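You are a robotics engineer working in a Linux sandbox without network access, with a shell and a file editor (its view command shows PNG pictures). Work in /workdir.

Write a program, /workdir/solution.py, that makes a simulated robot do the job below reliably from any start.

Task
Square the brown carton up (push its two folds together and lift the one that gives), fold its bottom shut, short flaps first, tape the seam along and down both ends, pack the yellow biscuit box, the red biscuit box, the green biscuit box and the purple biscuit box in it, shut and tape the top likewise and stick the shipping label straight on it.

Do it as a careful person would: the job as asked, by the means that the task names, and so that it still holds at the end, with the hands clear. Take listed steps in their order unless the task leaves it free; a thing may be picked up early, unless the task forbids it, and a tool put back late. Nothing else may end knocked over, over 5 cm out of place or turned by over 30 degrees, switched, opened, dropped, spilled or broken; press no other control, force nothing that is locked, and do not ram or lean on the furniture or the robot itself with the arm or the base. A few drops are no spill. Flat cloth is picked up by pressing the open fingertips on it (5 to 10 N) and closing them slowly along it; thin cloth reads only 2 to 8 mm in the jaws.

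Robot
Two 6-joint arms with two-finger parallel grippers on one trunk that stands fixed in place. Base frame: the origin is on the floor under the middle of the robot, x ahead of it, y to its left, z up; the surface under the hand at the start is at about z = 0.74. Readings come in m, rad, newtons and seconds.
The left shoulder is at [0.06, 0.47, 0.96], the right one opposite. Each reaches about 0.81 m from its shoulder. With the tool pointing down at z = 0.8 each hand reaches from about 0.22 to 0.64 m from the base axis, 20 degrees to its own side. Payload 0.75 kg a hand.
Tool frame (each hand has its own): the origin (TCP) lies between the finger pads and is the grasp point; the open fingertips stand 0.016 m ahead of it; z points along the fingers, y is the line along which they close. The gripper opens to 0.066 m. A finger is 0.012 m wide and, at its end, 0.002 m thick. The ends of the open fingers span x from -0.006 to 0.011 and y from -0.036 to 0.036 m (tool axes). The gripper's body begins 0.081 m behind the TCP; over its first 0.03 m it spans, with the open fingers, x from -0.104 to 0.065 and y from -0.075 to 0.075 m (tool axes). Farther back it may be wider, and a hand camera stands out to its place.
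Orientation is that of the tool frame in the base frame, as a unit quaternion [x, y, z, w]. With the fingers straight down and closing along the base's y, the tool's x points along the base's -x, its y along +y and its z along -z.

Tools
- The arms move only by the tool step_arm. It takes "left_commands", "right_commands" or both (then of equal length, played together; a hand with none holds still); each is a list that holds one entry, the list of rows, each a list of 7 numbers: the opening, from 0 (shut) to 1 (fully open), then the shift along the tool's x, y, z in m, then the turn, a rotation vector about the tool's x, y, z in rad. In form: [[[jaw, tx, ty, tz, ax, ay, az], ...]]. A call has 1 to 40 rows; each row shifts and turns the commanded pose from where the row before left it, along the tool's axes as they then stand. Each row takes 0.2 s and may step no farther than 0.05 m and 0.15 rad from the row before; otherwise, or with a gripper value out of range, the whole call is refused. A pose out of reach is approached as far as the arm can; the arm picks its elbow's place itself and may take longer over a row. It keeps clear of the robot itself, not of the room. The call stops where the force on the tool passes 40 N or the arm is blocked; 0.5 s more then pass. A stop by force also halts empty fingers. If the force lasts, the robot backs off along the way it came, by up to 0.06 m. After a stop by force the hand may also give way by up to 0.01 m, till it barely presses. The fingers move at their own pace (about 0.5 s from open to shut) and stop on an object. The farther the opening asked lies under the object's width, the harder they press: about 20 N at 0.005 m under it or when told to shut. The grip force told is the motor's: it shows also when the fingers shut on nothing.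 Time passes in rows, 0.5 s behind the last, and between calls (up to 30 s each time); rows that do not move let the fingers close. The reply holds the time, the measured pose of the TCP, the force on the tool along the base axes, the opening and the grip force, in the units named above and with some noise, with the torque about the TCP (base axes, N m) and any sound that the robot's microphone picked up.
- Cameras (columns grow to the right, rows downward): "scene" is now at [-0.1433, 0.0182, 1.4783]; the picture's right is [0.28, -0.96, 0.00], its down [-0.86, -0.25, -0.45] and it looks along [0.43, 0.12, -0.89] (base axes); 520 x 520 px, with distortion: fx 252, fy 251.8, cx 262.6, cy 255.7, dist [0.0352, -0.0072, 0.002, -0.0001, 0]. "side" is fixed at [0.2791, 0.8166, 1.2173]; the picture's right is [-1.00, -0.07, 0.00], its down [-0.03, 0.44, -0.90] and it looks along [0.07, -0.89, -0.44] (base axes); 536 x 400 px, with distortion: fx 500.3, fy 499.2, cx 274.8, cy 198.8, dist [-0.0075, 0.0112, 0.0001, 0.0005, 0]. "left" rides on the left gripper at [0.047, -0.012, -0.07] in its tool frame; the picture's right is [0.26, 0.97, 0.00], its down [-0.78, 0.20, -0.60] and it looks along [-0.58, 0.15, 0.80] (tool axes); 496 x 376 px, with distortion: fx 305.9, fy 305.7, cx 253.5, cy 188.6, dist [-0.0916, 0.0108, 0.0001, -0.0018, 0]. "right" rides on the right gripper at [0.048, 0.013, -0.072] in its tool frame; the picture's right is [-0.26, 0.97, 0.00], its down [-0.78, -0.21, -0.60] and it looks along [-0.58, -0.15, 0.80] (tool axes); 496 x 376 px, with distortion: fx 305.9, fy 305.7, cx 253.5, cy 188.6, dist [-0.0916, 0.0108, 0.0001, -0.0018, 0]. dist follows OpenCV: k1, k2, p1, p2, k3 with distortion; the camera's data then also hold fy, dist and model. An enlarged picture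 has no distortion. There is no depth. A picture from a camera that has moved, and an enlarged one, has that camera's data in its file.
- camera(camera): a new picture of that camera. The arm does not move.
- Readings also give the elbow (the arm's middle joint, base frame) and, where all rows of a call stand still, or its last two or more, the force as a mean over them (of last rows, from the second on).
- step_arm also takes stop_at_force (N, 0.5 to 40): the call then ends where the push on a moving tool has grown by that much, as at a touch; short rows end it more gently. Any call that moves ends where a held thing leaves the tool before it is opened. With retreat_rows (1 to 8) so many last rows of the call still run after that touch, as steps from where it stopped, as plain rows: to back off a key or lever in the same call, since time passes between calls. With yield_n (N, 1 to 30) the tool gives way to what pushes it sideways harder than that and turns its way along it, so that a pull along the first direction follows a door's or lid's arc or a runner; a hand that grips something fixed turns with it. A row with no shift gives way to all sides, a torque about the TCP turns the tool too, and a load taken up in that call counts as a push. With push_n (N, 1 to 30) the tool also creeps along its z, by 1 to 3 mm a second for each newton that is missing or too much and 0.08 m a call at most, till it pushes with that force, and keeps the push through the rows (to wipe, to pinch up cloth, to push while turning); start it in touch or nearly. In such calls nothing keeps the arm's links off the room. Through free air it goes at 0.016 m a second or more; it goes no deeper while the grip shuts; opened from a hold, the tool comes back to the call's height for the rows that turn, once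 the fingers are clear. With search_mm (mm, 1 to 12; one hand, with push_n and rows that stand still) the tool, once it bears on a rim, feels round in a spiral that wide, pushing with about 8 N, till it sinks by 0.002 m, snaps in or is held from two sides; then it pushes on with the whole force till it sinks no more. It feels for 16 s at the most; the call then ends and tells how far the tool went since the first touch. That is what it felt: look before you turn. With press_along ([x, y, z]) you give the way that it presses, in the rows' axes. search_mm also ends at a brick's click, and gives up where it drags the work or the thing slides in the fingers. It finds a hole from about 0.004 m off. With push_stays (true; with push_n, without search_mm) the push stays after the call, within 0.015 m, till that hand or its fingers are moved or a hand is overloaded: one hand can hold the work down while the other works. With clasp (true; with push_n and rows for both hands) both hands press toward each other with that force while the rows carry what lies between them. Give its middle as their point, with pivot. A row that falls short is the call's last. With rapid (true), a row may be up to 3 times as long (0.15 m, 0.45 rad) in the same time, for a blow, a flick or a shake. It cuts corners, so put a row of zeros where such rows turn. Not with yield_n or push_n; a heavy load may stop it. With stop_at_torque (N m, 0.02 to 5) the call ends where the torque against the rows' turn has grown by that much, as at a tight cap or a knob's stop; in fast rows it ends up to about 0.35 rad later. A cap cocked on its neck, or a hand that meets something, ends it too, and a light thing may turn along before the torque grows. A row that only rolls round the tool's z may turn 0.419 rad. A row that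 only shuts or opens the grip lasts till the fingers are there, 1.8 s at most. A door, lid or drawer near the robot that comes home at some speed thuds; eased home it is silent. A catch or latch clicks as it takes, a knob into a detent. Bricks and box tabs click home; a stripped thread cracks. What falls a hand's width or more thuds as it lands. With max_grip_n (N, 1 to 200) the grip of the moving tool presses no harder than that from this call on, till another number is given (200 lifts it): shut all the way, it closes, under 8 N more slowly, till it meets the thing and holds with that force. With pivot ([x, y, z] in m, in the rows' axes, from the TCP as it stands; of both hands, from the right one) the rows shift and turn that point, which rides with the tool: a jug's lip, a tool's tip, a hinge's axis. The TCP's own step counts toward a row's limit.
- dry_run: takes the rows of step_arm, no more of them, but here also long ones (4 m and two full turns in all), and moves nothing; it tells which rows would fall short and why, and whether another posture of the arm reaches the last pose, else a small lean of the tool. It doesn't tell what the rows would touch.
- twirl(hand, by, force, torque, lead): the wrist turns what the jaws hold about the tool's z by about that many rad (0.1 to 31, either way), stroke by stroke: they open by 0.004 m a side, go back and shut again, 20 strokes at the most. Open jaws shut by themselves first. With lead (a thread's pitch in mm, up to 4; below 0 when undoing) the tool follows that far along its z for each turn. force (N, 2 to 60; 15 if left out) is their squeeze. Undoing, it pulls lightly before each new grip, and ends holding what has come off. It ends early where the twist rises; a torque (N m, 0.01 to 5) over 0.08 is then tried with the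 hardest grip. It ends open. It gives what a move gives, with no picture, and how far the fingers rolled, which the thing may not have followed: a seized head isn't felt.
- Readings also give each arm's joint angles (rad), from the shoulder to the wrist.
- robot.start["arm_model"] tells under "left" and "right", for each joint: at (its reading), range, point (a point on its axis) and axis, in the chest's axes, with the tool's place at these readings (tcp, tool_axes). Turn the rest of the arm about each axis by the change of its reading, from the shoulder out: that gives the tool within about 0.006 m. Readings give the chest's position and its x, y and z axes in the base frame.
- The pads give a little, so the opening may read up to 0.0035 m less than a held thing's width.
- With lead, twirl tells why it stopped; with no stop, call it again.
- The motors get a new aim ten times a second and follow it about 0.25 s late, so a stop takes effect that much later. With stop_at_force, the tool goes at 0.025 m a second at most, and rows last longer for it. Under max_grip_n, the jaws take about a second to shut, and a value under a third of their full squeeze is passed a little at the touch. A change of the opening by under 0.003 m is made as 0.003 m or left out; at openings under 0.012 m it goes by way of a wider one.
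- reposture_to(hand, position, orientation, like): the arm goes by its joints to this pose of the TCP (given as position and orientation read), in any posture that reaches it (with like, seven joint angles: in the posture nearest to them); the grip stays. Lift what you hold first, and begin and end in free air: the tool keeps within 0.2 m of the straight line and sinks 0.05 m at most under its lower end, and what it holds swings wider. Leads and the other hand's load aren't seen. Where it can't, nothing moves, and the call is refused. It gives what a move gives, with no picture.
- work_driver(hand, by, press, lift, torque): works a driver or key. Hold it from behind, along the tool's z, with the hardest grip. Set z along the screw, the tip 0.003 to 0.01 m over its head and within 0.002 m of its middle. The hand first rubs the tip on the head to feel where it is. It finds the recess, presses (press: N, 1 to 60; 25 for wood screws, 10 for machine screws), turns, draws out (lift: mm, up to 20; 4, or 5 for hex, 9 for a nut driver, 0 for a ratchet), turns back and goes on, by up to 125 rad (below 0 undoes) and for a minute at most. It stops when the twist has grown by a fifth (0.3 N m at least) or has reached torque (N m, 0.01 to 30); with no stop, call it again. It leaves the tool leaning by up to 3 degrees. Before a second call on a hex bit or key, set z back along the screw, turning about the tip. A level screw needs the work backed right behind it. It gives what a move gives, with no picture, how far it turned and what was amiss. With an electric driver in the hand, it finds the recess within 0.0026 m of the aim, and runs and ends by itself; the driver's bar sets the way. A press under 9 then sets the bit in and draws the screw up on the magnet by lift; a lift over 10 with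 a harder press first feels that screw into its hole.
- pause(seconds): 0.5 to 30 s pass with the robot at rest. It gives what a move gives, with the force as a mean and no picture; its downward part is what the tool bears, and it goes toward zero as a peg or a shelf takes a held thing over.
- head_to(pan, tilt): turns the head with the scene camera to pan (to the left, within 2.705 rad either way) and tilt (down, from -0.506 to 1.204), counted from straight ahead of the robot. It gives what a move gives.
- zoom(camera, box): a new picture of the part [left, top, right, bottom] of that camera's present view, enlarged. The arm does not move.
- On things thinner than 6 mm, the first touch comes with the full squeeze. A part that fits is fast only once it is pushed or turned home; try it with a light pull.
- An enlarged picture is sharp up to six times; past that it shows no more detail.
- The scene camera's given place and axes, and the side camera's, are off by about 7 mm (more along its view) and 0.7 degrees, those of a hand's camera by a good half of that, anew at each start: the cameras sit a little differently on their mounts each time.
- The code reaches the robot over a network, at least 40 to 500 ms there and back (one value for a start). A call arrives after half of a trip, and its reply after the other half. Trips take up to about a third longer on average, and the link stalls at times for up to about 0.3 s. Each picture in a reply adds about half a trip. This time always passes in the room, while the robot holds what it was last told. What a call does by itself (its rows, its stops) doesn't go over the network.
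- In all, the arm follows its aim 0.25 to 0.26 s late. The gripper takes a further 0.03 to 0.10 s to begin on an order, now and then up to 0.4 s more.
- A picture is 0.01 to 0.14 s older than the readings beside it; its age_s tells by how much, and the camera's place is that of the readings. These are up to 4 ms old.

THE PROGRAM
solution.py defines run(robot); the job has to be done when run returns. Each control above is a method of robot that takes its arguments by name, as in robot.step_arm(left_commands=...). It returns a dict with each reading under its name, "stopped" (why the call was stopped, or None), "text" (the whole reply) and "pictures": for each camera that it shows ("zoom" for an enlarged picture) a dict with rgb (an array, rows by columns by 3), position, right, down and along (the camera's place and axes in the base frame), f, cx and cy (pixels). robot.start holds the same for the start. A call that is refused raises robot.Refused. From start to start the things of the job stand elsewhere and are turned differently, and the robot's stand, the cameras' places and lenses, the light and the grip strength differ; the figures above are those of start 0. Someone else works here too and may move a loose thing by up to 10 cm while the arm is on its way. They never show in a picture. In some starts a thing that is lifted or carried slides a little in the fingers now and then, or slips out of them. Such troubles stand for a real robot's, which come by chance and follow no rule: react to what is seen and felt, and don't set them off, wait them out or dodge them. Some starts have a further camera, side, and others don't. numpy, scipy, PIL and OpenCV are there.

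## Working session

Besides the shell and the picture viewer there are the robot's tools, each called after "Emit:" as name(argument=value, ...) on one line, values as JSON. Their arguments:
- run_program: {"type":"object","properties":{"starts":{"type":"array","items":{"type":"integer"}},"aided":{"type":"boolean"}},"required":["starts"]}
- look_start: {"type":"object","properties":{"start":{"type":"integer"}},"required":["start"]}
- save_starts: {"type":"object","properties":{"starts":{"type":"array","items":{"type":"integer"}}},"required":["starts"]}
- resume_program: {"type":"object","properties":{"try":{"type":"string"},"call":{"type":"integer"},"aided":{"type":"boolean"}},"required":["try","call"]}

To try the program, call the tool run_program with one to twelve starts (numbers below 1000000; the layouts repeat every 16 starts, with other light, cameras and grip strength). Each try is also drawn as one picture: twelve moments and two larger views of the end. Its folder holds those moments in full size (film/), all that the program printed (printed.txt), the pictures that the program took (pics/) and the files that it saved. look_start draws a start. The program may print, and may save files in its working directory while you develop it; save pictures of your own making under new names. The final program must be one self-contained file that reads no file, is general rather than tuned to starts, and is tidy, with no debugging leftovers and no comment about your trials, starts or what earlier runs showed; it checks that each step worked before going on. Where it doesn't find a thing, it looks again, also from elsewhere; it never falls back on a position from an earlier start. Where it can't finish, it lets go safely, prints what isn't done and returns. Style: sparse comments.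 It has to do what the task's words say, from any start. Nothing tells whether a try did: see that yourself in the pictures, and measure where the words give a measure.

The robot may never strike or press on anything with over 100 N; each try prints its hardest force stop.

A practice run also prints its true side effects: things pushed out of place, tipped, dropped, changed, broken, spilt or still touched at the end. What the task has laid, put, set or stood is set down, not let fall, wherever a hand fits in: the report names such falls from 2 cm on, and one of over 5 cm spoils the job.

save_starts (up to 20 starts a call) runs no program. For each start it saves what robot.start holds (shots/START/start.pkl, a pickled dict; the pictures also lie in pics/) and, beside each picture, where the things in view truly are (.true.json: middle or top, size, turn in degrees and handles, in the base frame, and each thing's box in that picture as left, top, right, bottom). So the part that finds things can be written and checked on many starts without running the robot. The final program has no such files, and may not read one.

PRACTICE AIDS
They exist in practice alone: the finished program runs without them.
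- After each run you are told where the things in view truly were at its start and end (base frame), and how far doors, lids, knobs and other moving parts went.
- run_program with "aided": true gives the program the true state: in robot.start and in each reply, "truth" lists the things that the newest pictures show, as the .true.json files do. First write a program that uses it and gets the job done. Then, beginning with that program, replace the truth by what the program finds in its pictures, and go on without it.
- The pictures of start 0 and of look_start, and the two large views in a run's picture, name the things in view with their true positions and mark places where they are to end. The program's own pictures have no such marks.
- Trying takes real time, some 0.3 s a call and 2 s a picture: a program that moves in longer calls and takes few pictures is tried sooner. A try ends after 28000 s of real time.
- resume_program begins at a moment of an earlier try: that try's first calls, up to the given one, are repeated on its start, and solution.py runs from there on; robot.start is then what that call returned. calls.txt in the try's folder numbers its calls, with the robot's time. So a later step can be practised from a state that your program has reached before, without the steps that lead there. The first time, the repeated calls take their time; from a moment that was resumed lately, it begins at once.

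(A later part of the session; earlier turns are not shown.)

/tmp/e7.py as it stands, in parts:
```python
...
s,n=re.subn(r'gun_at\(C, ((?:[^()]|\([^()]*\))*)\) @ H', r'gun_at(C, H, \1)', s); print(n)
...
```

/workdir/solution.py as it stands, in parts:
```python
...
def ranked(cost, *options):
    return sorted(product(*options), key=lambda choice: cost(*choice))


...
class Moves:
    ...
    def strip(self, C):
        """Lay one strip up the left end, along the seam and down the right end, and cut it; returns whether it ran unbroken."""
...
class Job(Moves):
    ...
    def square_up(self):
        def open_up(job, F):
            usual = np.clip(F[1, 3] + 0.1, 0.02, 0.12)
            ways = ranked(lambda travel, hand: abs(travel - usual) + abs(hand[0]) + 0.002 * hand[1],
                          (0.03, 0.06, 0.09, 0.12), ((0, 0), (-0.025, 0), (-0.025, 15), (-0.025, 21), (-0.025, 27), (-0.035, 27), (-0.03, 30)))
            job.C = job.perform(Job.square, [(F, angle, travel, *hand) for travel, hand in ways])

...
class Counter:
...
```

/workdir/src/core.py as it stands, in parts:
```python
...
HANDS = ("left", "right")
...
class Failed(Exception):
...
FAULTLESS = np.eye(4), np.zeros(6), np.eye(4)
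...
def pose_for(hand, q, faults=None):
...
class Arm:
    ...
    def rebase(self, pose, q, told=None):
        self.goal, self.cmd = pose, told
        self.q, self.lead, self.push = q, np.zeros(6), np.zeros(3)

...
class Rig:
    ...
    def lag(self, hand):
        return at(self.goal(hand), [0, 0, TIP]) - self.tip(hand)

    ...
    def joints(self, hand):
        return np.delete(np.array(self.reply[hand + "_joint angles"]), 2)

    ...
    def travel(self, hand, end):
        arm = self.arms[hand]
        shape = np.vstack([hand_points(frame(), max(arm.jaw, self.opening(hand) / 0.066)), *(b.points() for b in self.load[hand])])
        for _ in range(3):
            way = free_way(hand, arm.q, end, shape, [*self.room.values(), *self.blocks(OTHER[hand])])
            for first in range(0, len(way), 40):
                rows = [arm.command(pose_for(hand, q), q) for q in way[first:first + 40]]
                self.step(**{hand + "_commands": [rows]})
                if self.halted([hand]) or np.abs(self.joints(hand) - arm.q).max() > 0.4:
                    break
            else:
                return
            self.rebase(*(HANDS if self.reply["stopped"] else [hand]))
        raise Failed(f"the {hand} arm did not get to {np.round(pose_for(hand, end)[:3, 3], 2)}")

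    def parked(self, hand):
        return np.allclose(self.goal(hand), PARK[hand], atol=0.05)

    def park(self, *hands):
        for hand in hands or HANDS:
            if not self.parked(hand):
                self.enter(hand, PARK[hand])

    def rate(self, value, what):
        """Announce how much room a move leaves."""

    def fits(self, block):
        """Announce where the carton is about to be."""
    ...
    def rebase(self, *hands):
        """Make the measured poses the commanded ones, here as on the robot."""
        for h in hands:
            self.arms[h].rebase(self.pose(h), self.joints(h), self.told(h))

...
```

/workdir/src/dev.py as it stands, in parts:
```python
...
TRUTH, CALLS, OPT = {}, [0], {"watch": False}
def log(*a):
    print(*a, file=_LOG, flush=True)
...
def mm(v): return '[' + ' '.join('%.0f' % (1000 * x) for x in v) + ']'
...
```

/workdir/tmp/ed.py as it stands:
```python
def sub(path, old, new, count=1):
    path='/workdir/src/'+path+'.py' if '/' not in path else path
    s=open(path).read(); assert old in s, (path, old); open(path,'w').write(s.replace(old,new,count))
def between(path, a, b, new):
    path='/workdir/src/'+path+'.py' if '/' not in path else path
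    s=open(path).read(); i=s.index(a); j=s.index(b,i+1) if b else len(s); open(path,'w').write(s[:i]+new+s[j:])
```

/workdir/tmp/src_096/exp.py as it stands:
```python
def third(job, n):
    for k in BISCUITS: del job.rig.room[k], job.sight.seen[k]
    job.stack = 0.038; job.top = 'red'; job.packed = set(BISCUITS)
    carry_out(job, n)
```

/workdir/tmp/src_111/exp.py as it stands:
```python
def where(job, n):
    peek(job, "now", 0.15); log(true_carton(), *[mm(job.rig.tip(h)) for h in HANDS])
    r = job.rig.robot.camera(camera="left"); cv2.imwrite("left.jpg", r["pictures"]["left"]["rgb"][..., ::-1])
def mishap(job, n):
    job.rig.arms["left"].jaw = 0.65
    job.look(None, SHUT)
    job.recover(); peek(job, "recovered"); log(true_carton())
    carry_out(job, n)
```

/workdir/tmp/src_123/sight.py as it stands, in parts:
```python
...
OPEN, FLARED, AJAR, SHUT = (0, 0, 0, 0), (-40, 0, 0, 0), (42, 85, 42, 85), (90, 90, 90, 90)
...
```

```bash
cd /workdir && python3 - <<'E'
exec(open('/workdir/tmp/ed.py').read())
sub('core','''            self.rebase(*(HANDS if self.reply["stopped"] else [hand]))
        raise Failed(f"the {hand} arm did not get to {np.round(pose_for(hand, end)[:3, 3], 2)}")
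''','''            self.rebase(*(HANDS if self.reply["stopped"] else [hand]))
            if abs(arm.q[4]) < 0.15 and not self.reply["stopped"]:
                self.bend_wrist(hand, 0.3 * np.sign(end[4]))
        raise Failed(f"the {hand} arm did not get to {np.round(pose_for(hand, end)[:3, 3], 2)}")

    def bend_wrist(self, hand, pitch):
        """Rows can fall short at a straight wrist; a move by the joints gets past it."""
        q = self.joints(hand)
        q[4] = pitch
        T = pose_for(hand, q, FAULTLESS)
        with suppress(self.robot.Refused):
            self.reply = self.robot.reposture_to(hand=hand, position=T[:3, 3].tolist(), like=np.insert(q, 2, 0).tolist(),
                                                 orientation=Rot.from_matrix(T[:3, :3]).as_quat().tolist())
        self.rebase(hand)
''')
open('/workdir/src/exp.py','w').write('''
def park_test(job, n):
    rig = job.rig; job.flaps = SHUT
    _b = rig.bend_wrist
    def b(h, p):
        q = rig.joints(h); t = rig.reply["time_s"]; _b(h, p); log("bend", h, q, "->", rig.joints(h), rig.reply["time_s"] - t, rig.reply["text"][:150].replace("\\n", "|"))
    rig.bend_wrist = b
    q = rig.joints("left"); log(q); rig.park("left"); log("parked", CALLS[0], mm(rig.lag("left")))
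    for k in range(6):
        rig.travel("left", q + 0.05 * np.random.default_rng(k).normal(size=6) * [0.3, 0.1, 0.3, 4, 0.5, 4]); log("there", CALLS[0], mm(rig.lag("left")))
        rig.park("left"); log("parked", CALLS[0], mm(rig.lag("left")))
''')
E
EXP=1 ./B 'cp="127_start83/cp10.pkl", call=698, main=park_test'
```

```text
(no output)
```

Emit:
resume_program(try="127_start83", call=698)

```text
start 83: the program ran to its end; ended at 1455 s after 16 calls; force stops 0; side effects: none; picture: runs/130_start83/film.png
truly, at the start (base frame, m): brown carton middle [0.33, 0.002, 0.742], turned -90.0 degrees; yellow biscuit box middle [0.529, 0.051, 0.756], turned -179.0 degrees; brown carton inside top [0.29, 0.002, 0.811], turned -90.0 degrees; red biscuit box middle [0.515, -0.021, 0.756], turned -1.0 degrees; green biscuit box middle [0.515, -0.105, 0.756], turned 1.0 degrees; purple biscuit box middle [0.541, -0.204, 0.756], turned 139.0 degrees; shipping label middle [0.433, 0.2, 0.815], turned -90.0 degrees; brown carton left wall middle [0.33, 0.035, 0.748], turned to 2.0 degrees (shut 90.0, open 0.0); brown carton back wall middle [0.33, -0.132, 0.75], turned to 178.0 degrees (shut 90.0, open 0.0); brown carton left top flap middle [0.406, 0.035, 0.748], turned to 0.0 degrees (shut 90.0, open 0.0); brown carton back bottom flap middle [0.25, -0.132, 0.75], turned to 0.0 degrees (shut 90.0, open 0.0); brown carton left bottom flap middle [0.254, 0.035, 0.748], turned to 0.0 degrees (shut 90.0, open 0.0); label feeder middle [0.471, 0.2, 0.777], turned -90.0 degrees; brown carton back top flap middle [0.41, -0.132, 0.75], turned to 0.0 degrees (shut 90.0, open 0.0); brown carton front top flap middle [0.41, 0.002, 0.742], turned to 0.0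 degrees (shut 90.0, open 0.0); brown carton front bottom flap middle [0.25, 0.002, 0.742], turned to 0.0 degrees (shut 90.0, open 0.0)
truly, at the end (base frame, m): brown carton middle [0.43, 0.002, 0.787], turned -62.0 degrees; yellow biscuit box middle [0.349, 0.042, 0.764], turned -150.0 degrees; brown carton inside top [0.369, -0.031, 0.748], turned -62.0 degrees; red biscuit box middle [0.378, -0.018, 0.762], turned 29.0 degrees; green biscuit box middle [0.413, -0.075, 0.764], turned 23.0 degrees; purple biscuit box middle [0.389, -0.026, 0.794], turned 29.0 degrees; shipping label middle [0.433, 0.2, 0.815], turned -90.0 degrees; cashew cookie middle [0.283, 0.453, 0.759], turned -90.0 degrees; tiffin handle middle [0.32, 0.595, 0.769], turned -90.0 degrees; baked pineapple tart middle [0.341, 0.453, 0.759], turned 51.0 degrees; black thumb nut middle [0.25, 0.563, 0.749], turned -90.0 degrees; baked pineapple tart middle [0.283, 0.395, 0.759], turned 4.0 degrees; chocolate tart middle [0.341, 0.395, 0.759], turned -43.0 degrees; chocolate tart middle [0.399, 0.453, 0.759], turned 4.0 degrees; chocolate tart middle [0.283, 0.337, 0.759], turned -90.0 degrees; chocolate tart middle [0.399, 0.395, 0.759], turned 51.0 degrees
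truly, parts that move: brown carton left wall turns from 90 (shut) to 0 (open) degrees: 2 at the start, 2 to 135 on the way, 90.2 at the end; brown carton back wall turns from 90 (shut) to 0 (open) degrees: 178 at the start, 45 to 178 on the way, 89.8 at the end; brown carton left top flap turns from 90 (shut) to 0 (open) degrees: 0 at the start, -2.1 to 134.6 on the way, 90 at the end; brown carton back bottom flap turns from 90 (shut) to 0 (open) degrees: 0 at the start, 0 to 90.4 on the way, 90 at the end; brown carton left bottom flap turns from 90 (shut) to 0 (open) degrees: 0 at the start, -0.6 to 141.8 on the way, 89.7 at the end; brown carton back top flap turns from 90 (shut) to 0 (open) degrees: 0 at the start, -0.8 to 90.4 on the way, 90.3 at the end; brown carton front top flap turns from 90 (shut) to 0 (open) degrees: 0 at the start, -75.1 to 90.4 on the way, 90.1 at the end; brown carton front bottom flap turns from 90 (shut) to 0 (open) degrees: 0 at the start, -0.6 to 90.4 on the way, 90.1 at the end
```

```bash
cd /workdir && cut -c1-300 runs/130_start83/log.txt | sed 's/out of reach, approached as far as the arm can//'
```

```text
[ 0.628 -0.375  2.889 -0.59  -0.55  -1.944]
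parked 699 [3 -0 -0]
there 700 [4 -1 5]
parked 701 [1 1 1]
there 702 [4 0 4]
parked 703 [2 -1 1]
there 704 [4 -3 2]
parked 705 [3 0 1]
there 706 [3 -1 7]
parked 707 [4 1 2]
there 708 [4 -1 5]
?? 709 ["left hand : row 10 (row 10: the arm can't take that pose from this posture; short by 0.01 m and 0.052 rad)"]
bend left [ 0.379 -0.431  2.663 -0.499 -0.017 -1.253] -> [ 0.379 -0.429  2.665 -0.499  0.302 -1.25 ] 1.199999999999818 time_s: 1437.1|left_position: [0.3337, 0.3916, 0.9137]|left_orientation: [0.812, 0.488, 0.249, 0.202]|left_ft_force: [-0.4, -0.1, 0.9]|left_torque: [-
parked 711 [2 -0 1]
there 712 [3 -2 6]
parked 713 [3 -1 2]
## end 714 ? real=658
```

```bash
cd /workdir; awk '/## step 10/{p=1} /## step 11/{p=0} p' runs/127_start70/log.txt | grep -v "see carton" | cut -c1-150 | head -24; awk '/## step 8/{p=1} /## step 9/{p=0} p' runs/127_start86/log.txt | grep -v "see carton\|contents" | cut -c1-150 | head -16; sed -n '/def take_gun/,/def hold_aside/p' src/job.py; python3 sheet.py 127 80 83 84 94 95 86 27 70
```

```text
## step 10 taping the top try 0 call 630 t=1301 real=1148
  633 see gun [0.419 -0.328 -1.6] 0.67 
  659 held 0.21 err [-74 -33 -25] psi 15
  661 held 0.51 err [6 -1 -3] psi 37
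  663 held 0.61 err [1 1 -4] psi 37
   666 heard: rip
   668 heard: rip, rip
   670 heard: snap
  rated pin_and_strip 0.51 [36 70]
  678 held 0.52 err [1 1 -2] psi 38
  680 held 0.65 err [1 2 -4] psi 38
  684 held 0.54 err [6 3 -7] psi 38
   689 heard: rip, snap, rip
  690 held 0.51 err [15 3 -10] psi 35
   691 heard: snap, rip
   692 heard: rip
  693 held 0.68 err [3 2 -5] psi 34
   697 heard: rip, rip, snap
  700 held 0.41 err [1 1 0] psi 35
  705 held 0.36 err [2 1 0] psi 35
   708 heard: rip
  710 held 0.50 err [3 2 -1] psi 35
   712 heard: rip
   713 heard: snap
## step 8 packing the boxes try 0 call 474 t=943 real=911
  packing yellow left [0.31 0 -0.95]
  488 see near yellow [0.000299 0.000301 -0.484] 0.81 
!! 493 step_arm stopped in row 4 (left hand): the held thing left the tool; the commanded pose is now the measured o 
!! TROUBLE 495 the yellow box is not in the left hand ['pack', 'fetch', 'stow', 'put_in', 'check_grip']
## step 8 packing the boxes try 1 call 504 t=988 real=934
  507 see yellow [0.53 0.171 87.2 0] 0.05 err [36 -49] -14
  packing yellow left [-0.31 0.13 -0.94]
  520 see near yellow [-0.000391 2.95e-05 -0.0537] 0.96 
  packing red left [-0.31 0 -0.95]
  544 see near red [-0.00109 0.000175 0.239] 0.91 
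  packing green right [-0.31 -0.13 -0.94]
  565 see near green [0.000949 -0.000841 -0.455] 0.86 
  packing purple right [0.31 0 -0.95]
  588 see near purple [-0.00145 -0.000907 -0.22] 0.92 
  top box (0.014 -0.002 -0) 0.0274
    def take_gun(self, G):
        """Lift the gun so that it hangs from the fingers."""
        rig = self.rig
        way = self.gun_way(G)
        rig.move(jaw={"right": 0.7})
        rig.enter("right", [shifted(way[0], 0.12 * Z)] + way)
        rig.place(right=shifted(way[0], 0.04 * Z), within=0.002)
        self.sight.confirm("gun")
        for name in GUN_PIECES:
            rig.room.pop(name, None)
        rig.place(right=way[0], speed=0.08)
        rig.go("right", way[0], jaw=0, rest=2)
        rig.check_grip("right", "tape gun", 0.017, 0.026)
        rig.load["right"] = gun_blocks(inv(way[0]) @ G)[:1]
        del self.sight.seen["gun"]
        rig.go("right", way, speed=0.08, push=GUN_WEIGHT / 2)
        high = [way[-1][0, 3] - 0.06, way[-1][1, 3], 1.06]
        rig.go("right", [frame(G[:3, :3] @ DOWN, high)], speed=0.08, push=GUN_WEIGHT, rest=2)
        self.note("hanging")
        rig.go("right", carrying(25), speed=0.1, spin=0.4)
        self.swing_gun()

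    def swing_gun(self):
        """Lean the hand over until the gun's weight has swung it to the fingers' near side."""
        over = SWING + 26
        for _ in range(4):
            self.rig.go("right", [carrying(over), carrying(SWING)], speed=0.1, spin=0.4, rest=2)
            self.grip = self.grip_on_gun(gun_grip(10), (-30, -5, 15, 31))
            if self.short_of_swing() < 2 or over == 88:
                break
            over = min(over + 0.8 * self.short_of_swing() + 1, 88)
        self.note("swung")
        if self.short_of_swing() > 12:
            raise Failed("the tape gun is jammed in the fingers")

    def short_of_swing(self):
        return SWING - degrees(atan2(self.grip[0, 0], self.grip[0, 2]))

    def return_gun(self, G):
        """Lean the gun forward, stand it on its nose and lay it down."""
        rig = self.rig
        way = self.gun_way(G, ((55, SWING + 32), (50, SWING + 20), (45, 45), (40, 25), (30, 12), (20, 8), (10, 8), (0, 8)))
        high = shifted(way[0], 0.11 * Z)
        rig.go("right", [frame(G[:3, :3] @ leaning(0, SWING), high[:3, 3]), high], speed=0.1, spin=0.4, rest=2)
        self.note("swung back")
        rig.go("right", way[0], speed=0.08, rest=1)
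        rig.load["right"] = gun_blocks(inv(way[-1]) @ G)[:1]
        self.note("nose")
        rig.go("right", way[:4], speed=0.08, spin=0.4, push=GUN_WEIGHT / 2, rest=1)
        self.note("half")
        rig.go("right", way[4:], speed=0.08, push=np.zeros(3), rest=1)
        self.note("laid")
        rig.move(jaw={"right": 0.8}, rest=1)
        rig.load["right"] = []
        rig.room.update(zip(GUN_PIECES, gun_blocks(G)))
        rig.go("right", shifted(rig.goal("right"), 0.13 * Z))

    def hold_aside(self, C, pitch=36, yaw=55, roll=0):
```

View /workdir/tmp/m.png

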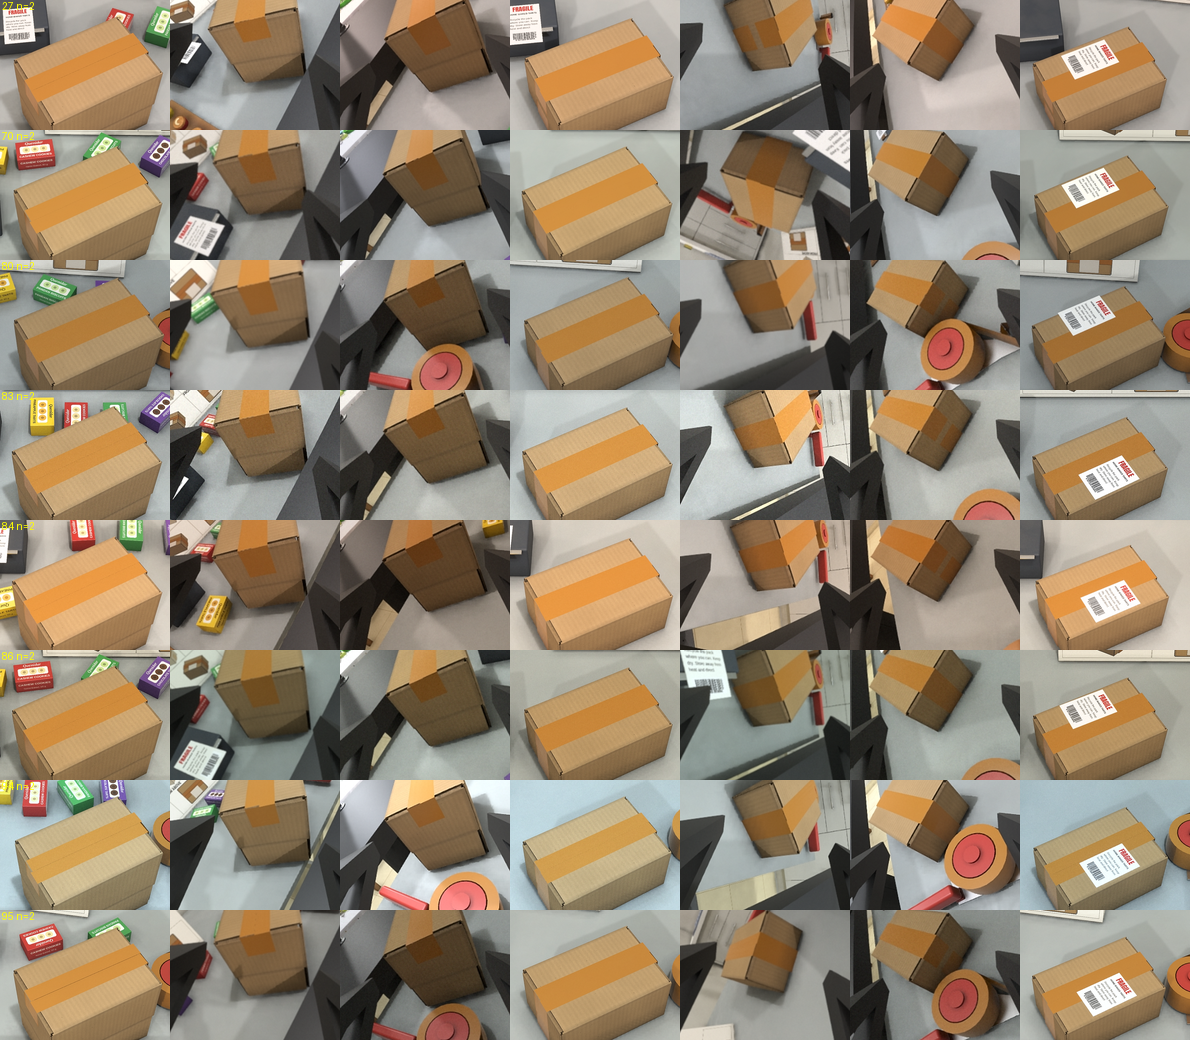

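```bash
cd /workdir && ./O 0 1 2 3 4 5 6 7 8 9 10 11 12 13 14 15 | sed 's/ 1 [0-9]*s |/ |/g; s/ [0-9]*s |/ |/g; s/\(bottom_up\|top_up\) 0.92 .\/deck/\1/g; s/\(fold\|tape\|open_wide\|tip_over\|stick_label\|bottom_up\|top_up\) | //g' | cut -c1-220; ./F; python3 - <<'E'
import ast,re,collections
s=open('/workdir/solution.py').read(); t=ast.parse(s)
words=collections.Counter(re.findall(r'\w+',s))
defs=[n.name for n in ast.walk(t) if isinstance(n,(ast.FunctionDef,ast.ClassDef))]+[x.id for n in t.body if isinstance(n,ast.Assign) for y in n.targets for x in ast.walk(y) if isinstance(x,ast.Name)]
print('unused',[d for d in defs if words[d]<2])
print('imports',[a.asname or a.name for n in t.body if isinstance(n,(ast.Import,ast.ImportFrom)) for a in n.names if words[a.asname or a.name]<2])
for f in ast.walk(t):
    if isinstance(f,ast.FunctionDef):
        st={x.id for x in ast.walk(f) if isinstance(x,ast.Name) and isinstance(x.ctx,ast.Store)}; ld={x.id for x in ast.walk(f) if isinstance(x,ast.Name) and isinstance(x.ctx,ast.Load)}
        if st-ld-{'_'}: print(f.name,st-ld-{'_'})
print('long',[(i+1,len(l)) for i,l in enumerate(s.split('\n')) if len(l)>135])
print([l.strip() for l in s.split('\n') if '#' in l])
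E
```

```text
== 0 aside purple aside red square_up 0.68 L/feeder | bottom_up 0.80 L/deck | tip_over 0.60 R/roll | pack 0.97 Lload/feeder green | fold 0.60 R/roll | stick_label 0.85 L/feeder | 
== 1 aside green square_up 0.69 R/roll | tip_over 0.89 L/label | pack 0.36 R/roll purple | fold 0.74 L/feeder | 
== 2 aside red square_up | pack 1 red | 
== 3 square_up 0.86 Ljoints | pack 1 red | fold 0.91 L/feeder | 
== 4 square_up | aside yellow aside red pack 0.74 L/label red | 
== 5 square_up 0.65 L/table | tip_over 0.87 carton/feeder | pack | fold 0.85 L/feeder | stick_label 0.85 L/feeder | 
== 6 square_up 0.68 L/deck | bottom_up 0.80 L/deck | tip_over 0.89 L/label | top_up 0.66 L/deck | pack 1 green | fold 0.45 Ljoints | tape 0.55 Rload/label | stick_label 0.69 L/feeder | 
== 7 square_up | pack 1 yellow | 
== 8 aside yellow square_up | pack 0.55 L/feeder | 
== 9 square_up | aside red pack 1 red | 
== 10 square_up | tip_over 0.91 R/gunle | pack 0.48 L/feeder green | 
== 11 aside purple aside yellow square_up 0.90 Rjoints | tape 0.83 Rload/deck | pack 0.55 R/feeder | tape 0.83 Rload/deck | stick_label 0.85 L/feeder | 
== 12 square_up | aside green pack 0.80 Ljoints green | fold 0.97 R/roll | 
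== 13 aside yellow square_up | pack 1 red yellow | 
== 14 square_up | aside green pack 0.86 Rjoints purple green | fold 0.93 L/label | 
== 15 aside purple aside yellow square_up | pack 1 green | fold 0.76 L/feeder | 
2452 lines 
unused ['run']
imports []
long [(821, 137), (1080, 138), (1100, 136), (1183, 139), (1189, 137), (1480, 138), (1827, 139), (2156, 143), (2398, 136)]
['# The carton: half its inner length and width, the height of its walls and of its flaps.', "# How each arm truly differs from what its readings assume: at its base, in its joints' zeros and at its tool.", '# Hue with its half width, and least and most saturation, in light that makes the table grey.', "# The end walls' angle, the tilt that keeps the left one off the hand, and the squeeze that the creases need.", '# Ways to take a box: tilt, side tilt, yaw, offset along it and which end is which.', "# Ways to set the fingertips on a box: lean, its heading from the hand's shoulder, spin and offset along the box.", '# A corner of a leaning fingertip can wedge in the crease; rolling the hand twists it out.', '# The left fingertip jams if it slides on the table, so the carton comes to it and only later moves right.']
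```

```bash
cd /workdir && for n in 821 1080 1100 1183 1189 1480 1827 2156 2398; do sed -n ${n}p solution.py; done; sed -n '2425,2452p' solution.py
```

```text
    part(frame(aim([-0.243, -s * 0.36, 1], Y), [0.009, s * 0.0345, TIP]), [-0.002, -s * 0.0005, -0.016], [0.004, 0.001, 0.028], "dark"))]
            return tool @ motion(PINCH, 0, 0, 0, 0, swing, 0) @ motion(PINCH, 0, 0, 0, pry, 0, twist) @ inv(grip) @ frame(None, [x, y, z])
            gaps += [f"{hand} end" for view in self.glance(hand, at(C, wall[0]), unit(-s * C[:3, 1] - 0.6 * Z), 22) if bare(view, wall)]
        shift, _ = max((fit([fingers], lambda *p: carried(tool @ frame(None, p), FINGERTIPS), depth * self.rated[hand][:3, 2], [0.004] * 3)
            return (motion(SHOULDER[hand], *p[:6]), p[6:12], frame(None, p[12:15])), motion(TIP * Z, *-shift, *p[15:]) @ self.rated[hand]
                return F @ tip_at([x, y + 2 * LONG * cos(tilt), z + 2 * LONG * sin(tilt) - (0.003 if angle < 30 else 0.0015)], R, -0.0015)
        """Clasp the end walls between three fingertips and tip the carton onto its far wall, its middle at x and spare above the table."""
                          (0.03, 0.06, 0.09, 0.12), ((0, 0), (-0.025, 0), (-0.025, 15), (-0.025, 21), (-0.025, 27), (-0.035, 27), (-0.03, 30)))
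            ways = ranked(lambda side, slope, roll: 5 * side + slope + 2 * roll, (-1, 1), (25, 32, 39), (0, 7, 14, 21) if yaw else (0,))
        "standing it top up": Job.top_up, "opening it wide": Job.open_wide, "packing the boxes": Job.pack,
        "folding the top": Job.fold, "taping the top": Job.tape, "sticking the label on": Job.stick_label}


def run(robot):
    rig = Rig(robot)
    job = Job(rig, Sight(rig))
    names, work = list(WORK), list(WORK.values())
    packing, mishaps = work.index(Job.pack), (Failed, job.rig.robot.Refused, ValueError, IndexError, KeyError)
    for n in range(len(work)):
        job.next, job.creased = None, False
        for _ in range(5):
            try:
                if 0 < n < packing:
                    job.watch()
                    job.make_room(*work[n:packing if n == 1 else n + 1])
                work[n](job)
                break
            except mishaps as trouble:
                why = str(trouble)
                print(f"While {names[n]}: {why}.")
                with suppress(*mishaps):
                    job.recover()
        else:
            print(f"Stopped because {why}. Not done: {', '.join(names[n:])}.")
            return
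    print("Done.")
```

```bash
cd /workdir && python3 - <<'E'
exec(open('/workdir/tmp/ed.py').read())
sub('plan','''            ways = ranked(lambda travel, hand: abs(travel - usual) + abs(hand[0]) + 0.002 * hand[1],
                          (0.03, 0.06, 0.09, 0.12), ((0, 0), (-0.025, 0), (-0.025, 15), (-0.025, 21), (-0.025, 27), (-0.035, 27), (-0.03, 30)))
''','''            ways = ranked(lambda travel, hand: abs(travel - usual) + abs(hand[0]) + 0.002 * hand[1], (0.03, 0.06, 0.09, 0.12),
                          ((0, 0), (-0.025, 0), (-0.025, 15), (-0.025, 21), (-0.025, 27), (-0.035, 27), (-0.03, 30)))
''')
E
./F && cp solution.py tmp/final_131.py && rm -rf tmp/src_131 && cp -r src tmp/src_131
```

```text
2452 lines 
```

Emit:
run_program(starts=[96,97,98,99,100,101,102,103,104,105,106,107], aided=false)

```text
start 96: the program ran to its end; ended at 1815 s after 912 calls; force stops 0; side effects: none; picture: runs/131_start96/film.png
truly, at the start (base frame, m): yellow biscuit box middle [0.527, 0.162, 0.756], turned 110.0 degrees; brown carton inside top [0.212, 0.024, 0.811], turned -102.0 degrees; red biscuit box middle [0.4, 0.151, 0.756], turned 57.0 degrees; green biscuit box middle [0.523, 0.033, 0.756], turned -115.0 degrees; purple biscuit box middle [0.419, -0.078, 0.756], turned 0.0 degrees; shipping label middle [0.362, 0.313, 0.815], turned -91.0 degrees; brown carton back top flap middle [0.302, -0.133, 0.75], turned to 0.0 degrees (shut 90.0, open 0.0); brown carton front top flap middle [0.33, 0.0, 0.742], turned to 0.0 degrees (shut 90.0, open 0.0); brown carton left top flap middle [0.332, 0.032, 0.748], turned to 0.0 degrees (shut 90.0, open 0.0); red tape gun middle [0.368, -0.222, 0.769], turned 7.0 degrees; brown carton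 back wall middle [0.224, -0.116, 0.75], turned to 178.0 degrees (shut 90.0, open 0.0); brown carton left wall middle [0.258, 0.048, 0.748], turned to 2.0 degrees (shut 90.0, open 0.0); label feeder middle [0.4, 0.312, 0.777], turned -91.0 degrees; brown carton back bottom flap middle [0.146, -0.1, 0.75], turned to 0.0 degrees (shut 90.0, open 0.0); brown carton left bottom flap middle [0.183, 0.063, 0.748], turned to 0.0 degrees (shut 90.0, open 0.0); cashew cookie middle [0.349, 0.437, 0.759], turned 51.0 degrees
truly, at the end (base frame, m): brown carton middle [0.432, 0.003, 0.787], turned -61.0 degrees; yellow biscuit box middle [0.355, 0.037, 0.764], turned -150.0 degrees; brown carton inside top [0.371, -0.031, 0.748], turned -61.0 degrees; red biscuit box middle [0.387, -0.015, 0.76], turned -151.0 degrees; green biscuit box middle [0.415, -0.077, 0.764], turned 25.0 degrees; purple biscuit box middle [0.388, -0.024, 0.793], turned 27.0 degrees; shipping label middle [0.398, -0.012, 0.835], turned -151.0 degrees; chocolate tart middle [0.291, 0.495, 0.759], turned -43.0 degrees; baked pineapple tart middle [0.233, 0.495, 0.759], turned 4.0 degrees; baked pineapple tart middle [0.291, 0.553, 0.759], turned 51.0 degrees; cashew cookie middle [0.291, 0.437, 0.759], turned 4.0 degrees; cashew cookie middle [0.233, 0.553, 0.759], turned -90.0 degrees; chocolate tart middle [0.233, 0.437, 0.759], turned -90.0 degrees; chocolate tart middle [0.349, 0.495, 0.759], turned 51.0 degrees; chocolate tart middle [0.349, 0.553, 0.759], turned 4.0 degrees; cashew cookie middle [0.349, 0.437, 0.759], turned 51.0 degrees
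truly, parts that move: brown carton back top flap turns from 90 (shut) to 0 (open) degrees: 0 at the start, -0.5 to 90.4 on the way, 90.1 at the end; brown carton front top flap turns from 90 (shut) to 0 (open) degrees: 0 at the start, -74.9 to 90.4 on the way, 90 at the end; brown carton left top flap turns from 90 (shut) to 0 (open) degrees: 0 at the start, -1 to 134.5 on the way, 89.8 at the end; brown carton back wall turns from 90 (shut) to 0 (open) degrees: 178 at the start, 45 to 178 on the way, 89.6 at the end; brown carton left wall turns from 90 (shut) to 0 (open) degrees: 2 at the start, 2 to 135 on the way, 90.4 at the end; brown carton back bottom flap turns from 90 (shut) to 0 (open) degrees: 0 at the start, 0 to 90.4 on the way, 90 at the end; brown carton left bottom flap turns from 90 (shut) to 0 (open) degrees: 0 at the start, 0 to 142.4 on the way, 89.7 at the end; brown carton front bottom flap turns from 90 (shut) to 0 (open) degrees: 0 at the start, -0.5 to 90.4 on the way, 90.2 at the end
Done.

start 97: the program ran to its end; ended at 1536 s after 788 calls; force stops 0; side effects: none; picture: runs/131_start97/film.png
truly, at the start (base frame, m): brown carton middle [0.295, -0.024, 0.742], turned -98.0 degrees; yellow biscuit box middle [0.493, 0.064, 0.756], turned -78.0 degrees; brown carton inside top [0.256, -0.019, 0.811], turned -98.0 degrees; red biscuit box middle [0.543, -0.03, 0.756], turned 8.0 degrees; green biscuit box middle [0.464, -0.177, 0.756], turned -4.0 degrees; purple biscuit box middle [0.566, -0.171, 0.756], turned 99.0 degrees; shipping label middle [0.4, 0.187, 0.815], turned -91.0 degrees; brown carton back wall middle [0.277, -0.158, 0.75], turned to 178.0 degrees (shut 90.0, open 0.0); brown carton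 back top flap middle [0.357, -0.169, 0.75], turned to 0.0 degrees (shut 90.0, open 0.0); brown carton right wall middle [0.273, -0.19, 0.744], turned to 2.0 degrees (shut 90.0, open 0.0); brown carton right top flap middle [0.348, -0.2, 0.744], turned to -0.0 degrees (shut 90.0, open 0.0); brown carton back bottom flap middle [0.198, -0.147, 0.75], turned to 0.0 degrees (shut 90.0, open 0.0); brown carton right bottom flap middle [0.197, -0.18, 0.744], turned to -0.0 degrees (shut 90.0, open 0.0); brown carton left bottom flap middle [0.224, 0.018, 0.748], turned to 0.0 degrees (shut 90.0, open 0.0); brown carton left wall middle [0.3, 0.008, 0.748], turned to 2.0 degrees (shut 90.0, open 0.0); brown carton front top flap middle [0.375, -0.035, 0.742], turned to 0.0 degrees (shut 90.0, open 0.0)
truly, at the end (base frame, m): brown carton middle [0.429, -0.001, 0.787], turned -62.0 degrees; yellow biscuit box middle [0.349, 0.034, 0.764], turned 33.0 degrees; brown carton inside top [0.368, -0.033, 0.748], turned -62.0 degrees; red biscuit box middle [0.385, -0.019, 0.76], turned 28.0 degrees; green biscuit box middle [0.413, -0.079, 0.764], turned -159.0 degrees; purple biscuit box middle [0.381, -0.025, 0.793], turned 28.0 degrees; shipping label middle [0.339, -0.048, 0.835], turned -152.0 degrees; tiffin handle middle [0.32, 0.595, 0.769], turned -90.0 degrees; cashew cookie middle [0.283, 0.453, 0.759], turned -90.0 degrees; baked pineapple tart middle [0.341, 0.453, 0.759], turned 51.0 degrees; black thumb nut middle [0.25, 0.563, 0.749], turned -90.0 degrees; baked pineapple tart middle [0.283, 0.395, 0.759], turned 4.0 degrees; chocolate tart middle [0.341, 0.395, 0.759], turned -43.0 degrees; chocolate tart middle [0.399, 0.453, 0.759], turned 4.0 degrees;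 chocolate tart middle [0.283, 0.337, 0.759], turned -90.0 degrees; chocolate tart middle [0.399, 0.395, 0.759], turned 51.0 degrees
truly, parts that move: brown carton back wall turns from 90 (shut) to 0 (open) degrees: 178 at the start, 45 to 178 on the way, 89.4 at the end; brown carton back top flap turns from 90 (shut) to 0 (open) degrees: 0 at the start, 0 to 90.4 on the way, 90.3 at the end; brown carton right wall turns from 90 (shut) to 0 (open) degrees: 2 at the start, 2 to 135 on the way, 90.6 at the end; brown carton right top flap turns from 90 (shut) to 0 (open) degrees: -0 at the start, -0.6 to 134.7 on the way, 90 at the end; brown carton back bottom flap turns from 90 (shut) to 0 (open) degrees: 0 at the start, -0.9 to 90.5 on the way, 90 at the end; brown carton right bottom flap turns from 90 (shut) to 0 (open) degrees: -0 at the start, -0 to 140.4 on the way, 89.7 at the end; brown carton left bottom flap turns from 90 (shut) to 0 (open) degrees: 0 at the start, -0.7 to 141.8 on the way, 89.7 at the end; brown carton left wall turns from 90 (shut) to 0 (open) degrees: 2 at the start, 2 to 135 on the way, 90.6 at the end
While packing the boxes: stopped in row 7 (right hand): the held thing left the tool; the commanded pose is now the measured one.
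Done.

start 98: the program ran to its end; ended at 2148 s after 756 calls; force stops 0; side effects: none; picture: runs/131_start98/film.png
truly, at the start (base frame, m): brown carton middle [0.364, -0.065, 0.742], turned -101.0 degrees; yellow biscuit box middle [0.561, -0.026, 0.756], turned -134.0 degrees; brown carton inside top [0.325, -0.057, 0.811], turned -101.0 degrees; red biscuit box middle [0.371, 0.125, 0.756], turned -65.0 degrees; green biscuit box middle [0.526, -0.166, 0.756], turned -2.0 degrees; purple biscuit box middle [0.511, -0.259, 0.756], turned 1.0 degrees; shipping label middle [0.496, 0.124, 0.815], turned -85.0 degrees; brown carton back top flap middle [0.416, -0.213, 0.75], turned to 0.0 degrees (shut 90.0, open 0.0); red tape gun middle [0.392, -0.385, 0.769], turned 0.0 degrees; brown carton back wall middle [0.338, -0.197, 0.75], turned to 178.0 degrees (shut 90.0, open 0.0); brown carton back bottom flap middle [0.259, -0.181, 0.75], turned to 0.0 degrees (shut 90.0, open 0.0); brown carton front top flap middle [0.443, -0.08, 0.742], turned to 0.0 degrees (shut 90.0, open 0.0); brown carton left bottom flap middle [0.296, -0.018, 0.748], turned to 0.0 degrees (shut 90.0, open 0.0); brown carton left top flap middle [0.445, -0.047, 0.748], turned to 0.0 degrees (shut 90.0, open 0.0); brown carton front bottom flap middle [0.285, -0.049, 0.742], turned to 0.0 degrees (shut 90.0, open 0.0); brown carton left wall middle [0.37, -0.033, 0.748], turned to 2.0 degrees (shut 90.0, open 0.0)
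truly, at the end (base frame, m): brown carton middle [0.352, -0.006, 0.787], turned -87.0 degrees; yellow biscuit box middle [0.294, 0.062, 0.764], turned -177.0 degrees; brown carton inside top [0.282, -0.01, 0.748], turned -87.0 degrees; red biscuit box middle [0.302, 0.0, 0.762], turned -178.0 degrees; green biscuit box middle [0.309, -0.072, 0.764], turned -2.0 degrees; purple biscuit box middle [0.307, -0.012, 0.794], turned 3.0 degrees; shipping label middle [0.496, 0.124, 0.815], turned -85.0 degrees; tiffin handle middle [0.32, 0.545, 0.769], turned -90.0 degrees; black thumb nut middle [0.25, 0.513, 0.749], turned -90.0 degrees; cashew cookie middle [0.283, 0.403, 0.759], turned -90.0 degrees; baked pineapple tart middle [0.341, 0.403, 0.759], turned 51.0 degrees; baked pineapple tart middle [0.283, 0.345, 0.759], turned 4.0 degrees; chocolate tart middle [0.399, 0.403, 0.759], turned 4.0 degrees; chocolate tart middle [0.341, 0.345, 0.759], turned -43.0 degrees; red tape gun middle [0.382, -0.385, 0.769], turned 0.0 degrees; tiffin carrier base middle [0.44, 0.55, 0.803], turned -90.0 degrees
truly, parts that move: brown carton back top flap turns from 90 (shut) to 0 (open) degrees: 0 at the start, -0.1 to 1.4 on the way, -0.1 at the end; brown carton back wall turns from 90 (shut) to 0 (open) degrees: 178 at the start, 45 to 178 on the way, 90.3 at the end; brown carton back bottom flap turns from 90 (shut) to 0 (open) degrees: 0 at the start, -0.5 to 90.4 on the way, 90 at the end; brown carton front top flap turns from 90 (shut) to 0 (open) degrees: 0 at the start, -75.4 to 1.3 on the way, -43.7 at the end; brown carton left bottom flap turns from 90 (shut) to 0 (open) degrees: 0 at the start, -0.5 to 142 on the way, 89.7 at the end; brown carton left top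 flap turns from 90 (shut) to 0 (open) degrees: 0 at the start, -1.3 to 134.6 on the way, 81.2 at the end; brown carton front bottom flap turns from 90 (shut) to 0 (open) degrees: 0 at the start, -0.3 to 90.4 on the way, 90 at the end; brown carton left wall turns from 90 (shut) to 0 (open) degrees: 2 at the start, 2 to 135 on the way, 89.7 at the end
While folding the top: the flap is not in the right hand.
While folding the top: the flap is not in the left hand.
While folding the top: the flap is not in the left hand.
While folding the top: the flap is not in the left hand.
While folding the top: the flap is not in the left hand.
Stopped because the flap is not in the left hand. Not done: folding the top, taping the top, sticking the label on.

start 99: the program ran to its end; ended at 1466 s after 723 calls; force stops 0; side effects: none; picture: runs/131_start99/film.png
truly, at the start (base frame, m): brown carton middle [0.33, 0.002, 0.742], turned -90.0 degrees; yellow biscuit box middle [0.529, 0.051, 0.756], turned -179.0 degrees; brown carton inside top [0.29, 0.002, 0.811], turned -90.0 degrees; red biscuit box middle [0.515, -0.021, 0.756], turned -1.0 degrees; green biscuit box middle [0.515, -0.105, 0.756], turned 1.0 degrees; purple biscuit box middle [0.541, -0.204, 0.756], turned 139.0 degrees; shipping label middle [0.433, 0.2, 0.815], turned -90.0 degrees; label feeder middle [0.471, 0.2, 0.777], turned -90.0 degrees; brown carton back wall middle [0.33, -0.132, 0.75], turned to 178.0 degrees (shut 90.0, open 0.0); brown carton right wall middle [0.33, -0.165, 0.744], turned to 2.0 degrees (shut 90.0, open 0.0); brown carton back bottom flap middle [0.25, -0.132, 0.75], turned to 0.0 degrees (shut 90.0, open 0.0); cashew cookie middle [0.399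, 0.337, 0.759], turned 51.0 degrees; cashew cookie middle [0.341, 0.337, 0.759], turned 4.0 degrees; brown carton back top flap middle [0.41, -0.132, 0.75], turned to 0.0 degrees (shut 90.0, open 0.0); brown carton right bottom flap middle [0.254, -0.165, 0.744], turned to -0.0 degrees (shut 90.0, open 0.0); brown carton right top flap middle [0.406, -0.165, 0.744], turned to -0.0 degrees (shut 90.0, open 0.0)
truly, at the end (base frame, m): brown carton middle [0.43, 0.005, 0.787], turned -61.0 degrees; yellow biscuit box middle [0.353, 0.036, 0.764], turned -147.0 degrees; brown carton inside top [0.369, -0.028, 0.748], turned -61.0 degrees; red biscuit box middle [0.385, -0.014, 0.76], turned 29.0 degrees; green biscuit box middle [0.414, -0.076, 0.764], turned 27.0 degrees; purple biscuit box middle [0.382, -0.023, 0.793], turned 28.0 degrees; shipping label middle [0.34, -0.042, 0.835], turned -150.0 degrees; cashew cookie middle [0.283, 0.453, 0.759], turned -90.0 degrees; tiffin handle middle [0.32, 0.595, 0.769], turned -90.0 degrees; baked pineapple tart middle [0.341, 0.453, 0.759], turned 51.0 degrees; black thumb nut middle [0.25, 0.563, 0.749], turned -90.0 degrees; baked pineapple tart middle [0.283, 0.395, 0.759], turned 4.0 degrees; chocolate tart middle [0.341, 0.395, 0.759], turned -43.0 degrees; chocolate tart middle [0.399, 0.453, 0.759], turned 4.0 degrees; chocolate tart middle [0.283, 0.337, 0.759], turned -90.0 degrees; chocolate tart middle [0.399, 0.395, 0.759], turned 51.0 degrees
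truly, parts that move: brown carton back wall turns from 90 (shut) to 0 (open) degrees: 178 at the start, 45 to 178 on the way, 89.4 at the end; brown carton right wall turns from 90 (shut) to 0 (open) degrees: 2 at the start, 2 to 135 on the way, 90.6 at the end; brown carton back bottom flap turns from 90 (shut) to 0 (open) degrees: 0 at the start, 0 to 90.5 on the way, 90 at the end; brown carton back top flap turns from 90 (shut) to 0 (open) degrees: 0 at the start, -0.1 to 90.4 on the way, 90.4 at the end; brown carton right bottom flap turns from 90 (shut) to 0 (open) degrees: -0 at the start, -1 to 141.5 on the way, 89.7 at the end; brown carton right top flap turns from 90 (shut) to 0 (open) degrees: -0 at the start, -0.2 to 134.6 on the way, 90 at the end; brown carton left wall turns from 90 (shut) to 0 (open) degrees: 2 at the start, 2 to 135 on the way, 90.6 at the end; brown carton left top flap turns from 90 (shut) to 0 (open) degrees: 0 at the start, 0 to 134.6 on the way, 90 at the end
Done.

start 100: the program ran to its end; ended at 1730 s after 777 calls; force stops 0; side effects: none; picture: runs/131_start100/film.png
truly, at the start (base frame, m): brown carton middle [0.38, -0.048, 0.742], turned -90.0 degrees; yellow biscuit box middle [0.381, 0.138, 0.756], turned 106.0 degrees; brown carton inside top [0.34, -0.048, 0.811], turned -90.0 degrees; red biscuit box middle [0.577, -0.03, 0.756], turned 4.0 degrees; green biscuit box middle [0.578, -0.138, 0.756], turned 176.0 degrees; purple biscuit box middle [0.565, -0.239, 0.756], turned -2.0 degrees; shipping label middle [0.483, 0.15, 0.815], turned -90.0 degrees; brown carton left bottom flap middle [0.304, -0.015, 0.748], turned to 0.0 degrees (shut 90.0, open 0.0); brown carton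 left wall middle [0.38, -0.015, 0.748], turned to 2.0 degrees (shut 90.0, open 0.0); brown carton front bottom flap middle [0.3, -0.048, 0.742], turned to 0.0 degrees (shut 90.0, open 0.0); brown carton left top flap middle [0.456, -0.015, 0.748], turned to 0.0 degrees (shut 90.0, open 0.0); label feeder middle [0.521, 0.15, 0.777], turned -90.0 degrees; brown carton back bottom flap middle [0.3, -0.182, 0.75], turned to 0.0 degrees (shut 90.0, open 0.0); brown carton back wall middle [0.38, -0.182, 0.75], turned to 178.0 degrees (shut 90.0, open 0.0); chocolate tart middle [0.333, 0.287, 0.759], turned -90.0 degrees; brown carton front top flap middle [0.46, -0.048, 0.742], turned to 0.0 degrees (shut 90.0, open 0.0)
truly, at the end (base frame, m): brown carton middle [0.434, 0.003, 0.787], turned -62.0 degrees; yellow biscuit box middle [0.362, 0.041, 0.764], turned -150.0 degrees; brown carton inside top [0.373, -0.029, 0.748], turned -62.0 degrees; red biscuit box middle [0.387, -0.015, 0.76], turned 27.0 degrees; green biscuit box middle [0.42, -0.072, 0.764], turned -155.0 degrees; purple biscuit box middle [0.389, -0.02, 0.793], turned 29.0 degrees; shipping label middle [0.343, -0.041, 0.835], turned -152.0 degrees; tiffin handle middle [0.37, 0.545, 0.769], turned -90.0 degrees; black thumb nut middle [0.3, 0.513, 0.749], turned -90.0 degrees; cashew cookie middle [0.333, 0.403, 0.759], turned -90.0 degrees; baked pineapple tart middle [0.391, 0.403, 0.759], turned 51.0 degrees; baked pineapple tart middle [0.333, 0.345, 0.759], turned 4.0 degrees; chocolate tart middle [0.391, 0.345, 0.759], turned -43.0 degrees; chocolate tart middle [0.449, 0.403, 0.759], turned 4.0 degrees; red tape gun middle [0.426, -0.373, 0.769], turned -6.0 degrees; chocolate tart middle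 [0.333, 0.287, 0.759], turned -90.0 degrees
truly, parts that move: brown carton left bottom flap turns from 90 (shut) to 0 (open) degrees: 0 at the start, -0.1 to 142.2 on the way, 89.7 at the end; brown carton left wall turns from 90 (shut) to 0 (open) degrees: 2 at the start, 2 to 135 on the way, 90.3 at the end; brown carton front bottom flap turns from 90 (shut) to 0 (open) degrees: 0 at the start, -0.2 to 90.4 on the way, 90 at the end; brown carton left top flap turns from 90 (shut) to 0 (open) degrees: 0 at the start, -0.6 to 134.5 on the way, 90 at the end; brown carton back bottom flap turns from 90 (shut) to 0 (open) degrees: 0 at the start, -0.8 to 90.4 on the way, 90 at the end; brown carton back wall turns from 90 (shut) to 0 (open) degrees: 178 at the start, 45 to 178 on the way, 89.7 at the end; brown carton front top flap turns from 90 (shut) to 0 (open) degrees: 0 at the start, -74.3 to 90.4 on the way, 89.9 at the end; brown carton back top flap turns from 90 (shut) to 0 (open) degrees: 0 at the start, 0 to 90.4 on the way, 90.3 at the end
Done.

start 101: the program ran to its end; ended at 783 s after 408 calls; force stops 0; side effects: none; picture: runs/131_start101/film.png
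truly, at the start (base frame, m): brown carton middle [0.33, -0.098, 0.742], turned -90.0 degrees; yellow biscuit box middle [0.515, -0.037, 0.756], turned 2.0 degrees; brown carton inside top [0.29, -0.098, 0.811], turned -90.0 degrees; red biscuit box middle [0.515, -0.121, 0.756], turned -1.0 degrees; green biscuit box middle [0.515, -0.205, 0.756], turned 1.0 degrees; purple biscuit box middle [0.498, -0.303, 0.756], turned 60.0 degrees; shipping label middle [0.433, 0.1, 0.815], turned -90.0 degrees; red tape gun middle [0.383, -0.427, 0.769], turned 0.0 degrees; brown carton back top flap middle [0.41, -0.232, 0.75], turned to 0.0 degrees (shut 90.0, open 0.0); brown carton right wall middle [0.33, -0.265, 0.744], turned to 2.0 degrees (shut 90.0, open 0.0); brown carton back wall middle [0.33, -0.232, 0.75], turned to 178.0 degrees (shut 90.0, open 0.0); brown carton left bottom flap middle [0.254, -0.065, 0.748], turned to 0.0 degrees (shut 90.0, open 0.0); chocolate tart middle [0.283, 0.237, 0.759], turned -90.0 degrees; brown carton left wall middle [0.33, -0.065, 0.748], turned to 2.0 degrees (shut 90.0, open 0.0); label feeder middle [0.471, 0.1, 0.777], turned -90.0 degrees; cashew cookie middle [0.341, 0.237, 0.759], turned 4.0 degrees
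truly, at the end (base frame, m): brown carton middle [0.23, -0.188, 0.854], turned -96.0 degrees; yellow biscuit box middle [0.515, -0.037, 0.756], turned 2.0 degrees; brown carton inside top [0.298, -0.196, 0.894], turned -96.0 degrees; red biscuit box middle [0.515, -0.121, 0.756], turned -1.0 degrees; green biscuit box middle [0.515, -0.205, 0.756], turned 1.0 degrees; purple biscuit box middle [0.498, -0.303, 0.756], turned 60.0 degrees; shipping label middle [0.433, 0.1, 0.815], turned -90.0 degrees; brown carton right bottom flap middle [0.288, -0.27, 0.924], turned to 35.1 degrees (shut 90.0, open 0.0); tiffin handle middle [0.32, 0.495, 0.769], turned -90.0 degrees; black thumb nut middle [0.25, 0.463, 0.749], turned -90.0 degrees; brown carton right wall middle [0.288, -0.29, 0.854], turned to 96.6 degrees (shut 90.0, open 0.0); cashew cookie middle [0.283, 0.353, 0.759], turned -90.0 degrees; red tape gun middle [0.383, -0.427, 0.769], turned 0.0 degrees; baked pineapple tart middle [0.341, 0.353, 0.759], turned 51.0 degrees; yellow tiffin tier middle [0.295, 0.65, 0.755], turned 0.0 degrees; tiffin carrier base middle [0.44, 0.5, 0.803], turned -90.0 degrees
truly, parts that move: brown carton back top flap turns from 90 (shut) to 0 (open) degrees: 0 at the start, -0.1 to 0.6 on the way, 0.5 at the end; brown carton right wall turns from 90 (shut) to 0 (open) degrees: 2 at the start, 2 to 135 on the way, 96.6 at the end; brown carton back wall turns from 90 (shut) to 0 (open) degrees: 178 at the start, 45 to 178 on the way, 83.4 at the end; brown carton left bottom flap turns from 90 (shut) to 0 (open) degrees: 0 at the start, -9.9 to 3.3 on the way, 1.4 at the end; brown carton left wall turns from 90 (shut) to 0 (open) degrees: 2 at the start, 2 to 135 on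 the way, 96.6 at the end; brown carton left top flap turns from 90 (shut) to 0 (open) degrees: 0 at the start, 0 to 0 on the way, 0 at the end; brown carton front top flap turns from 90 (shut) to 0 (open) degrees: 0 at the start, 0 to 1.9 on the way, 1.1 at the end; brown carton front bottom flap turns from 90 (shut) to 0 (open) degrees: 0 at the start, -2.5 to 5.7 on the way, -1.5 at the end
While squaring the carton: the left hand fell short.
While folding the bottom: the flap is not in the left hand.
While folding the bottom: the flap is not in the left hand.
While folding the bottom: the flap is not in the left hand.
While folding the bottom: the flap is not in the left hand.
While folding the bottom: the flap is not in the left hand.
Stopped because the flap is not in the left hand. Not done: folding the bottom, taping the bottom, tipping it over, standing it top up, opening it wide, packing the boxes, folding the top, taping the top, sticking the label on.

start 102: the program ran to its end; ended at 1865 s after 788 calls; force stops 0; side effects: none; picture: runs/131_start102/film.png
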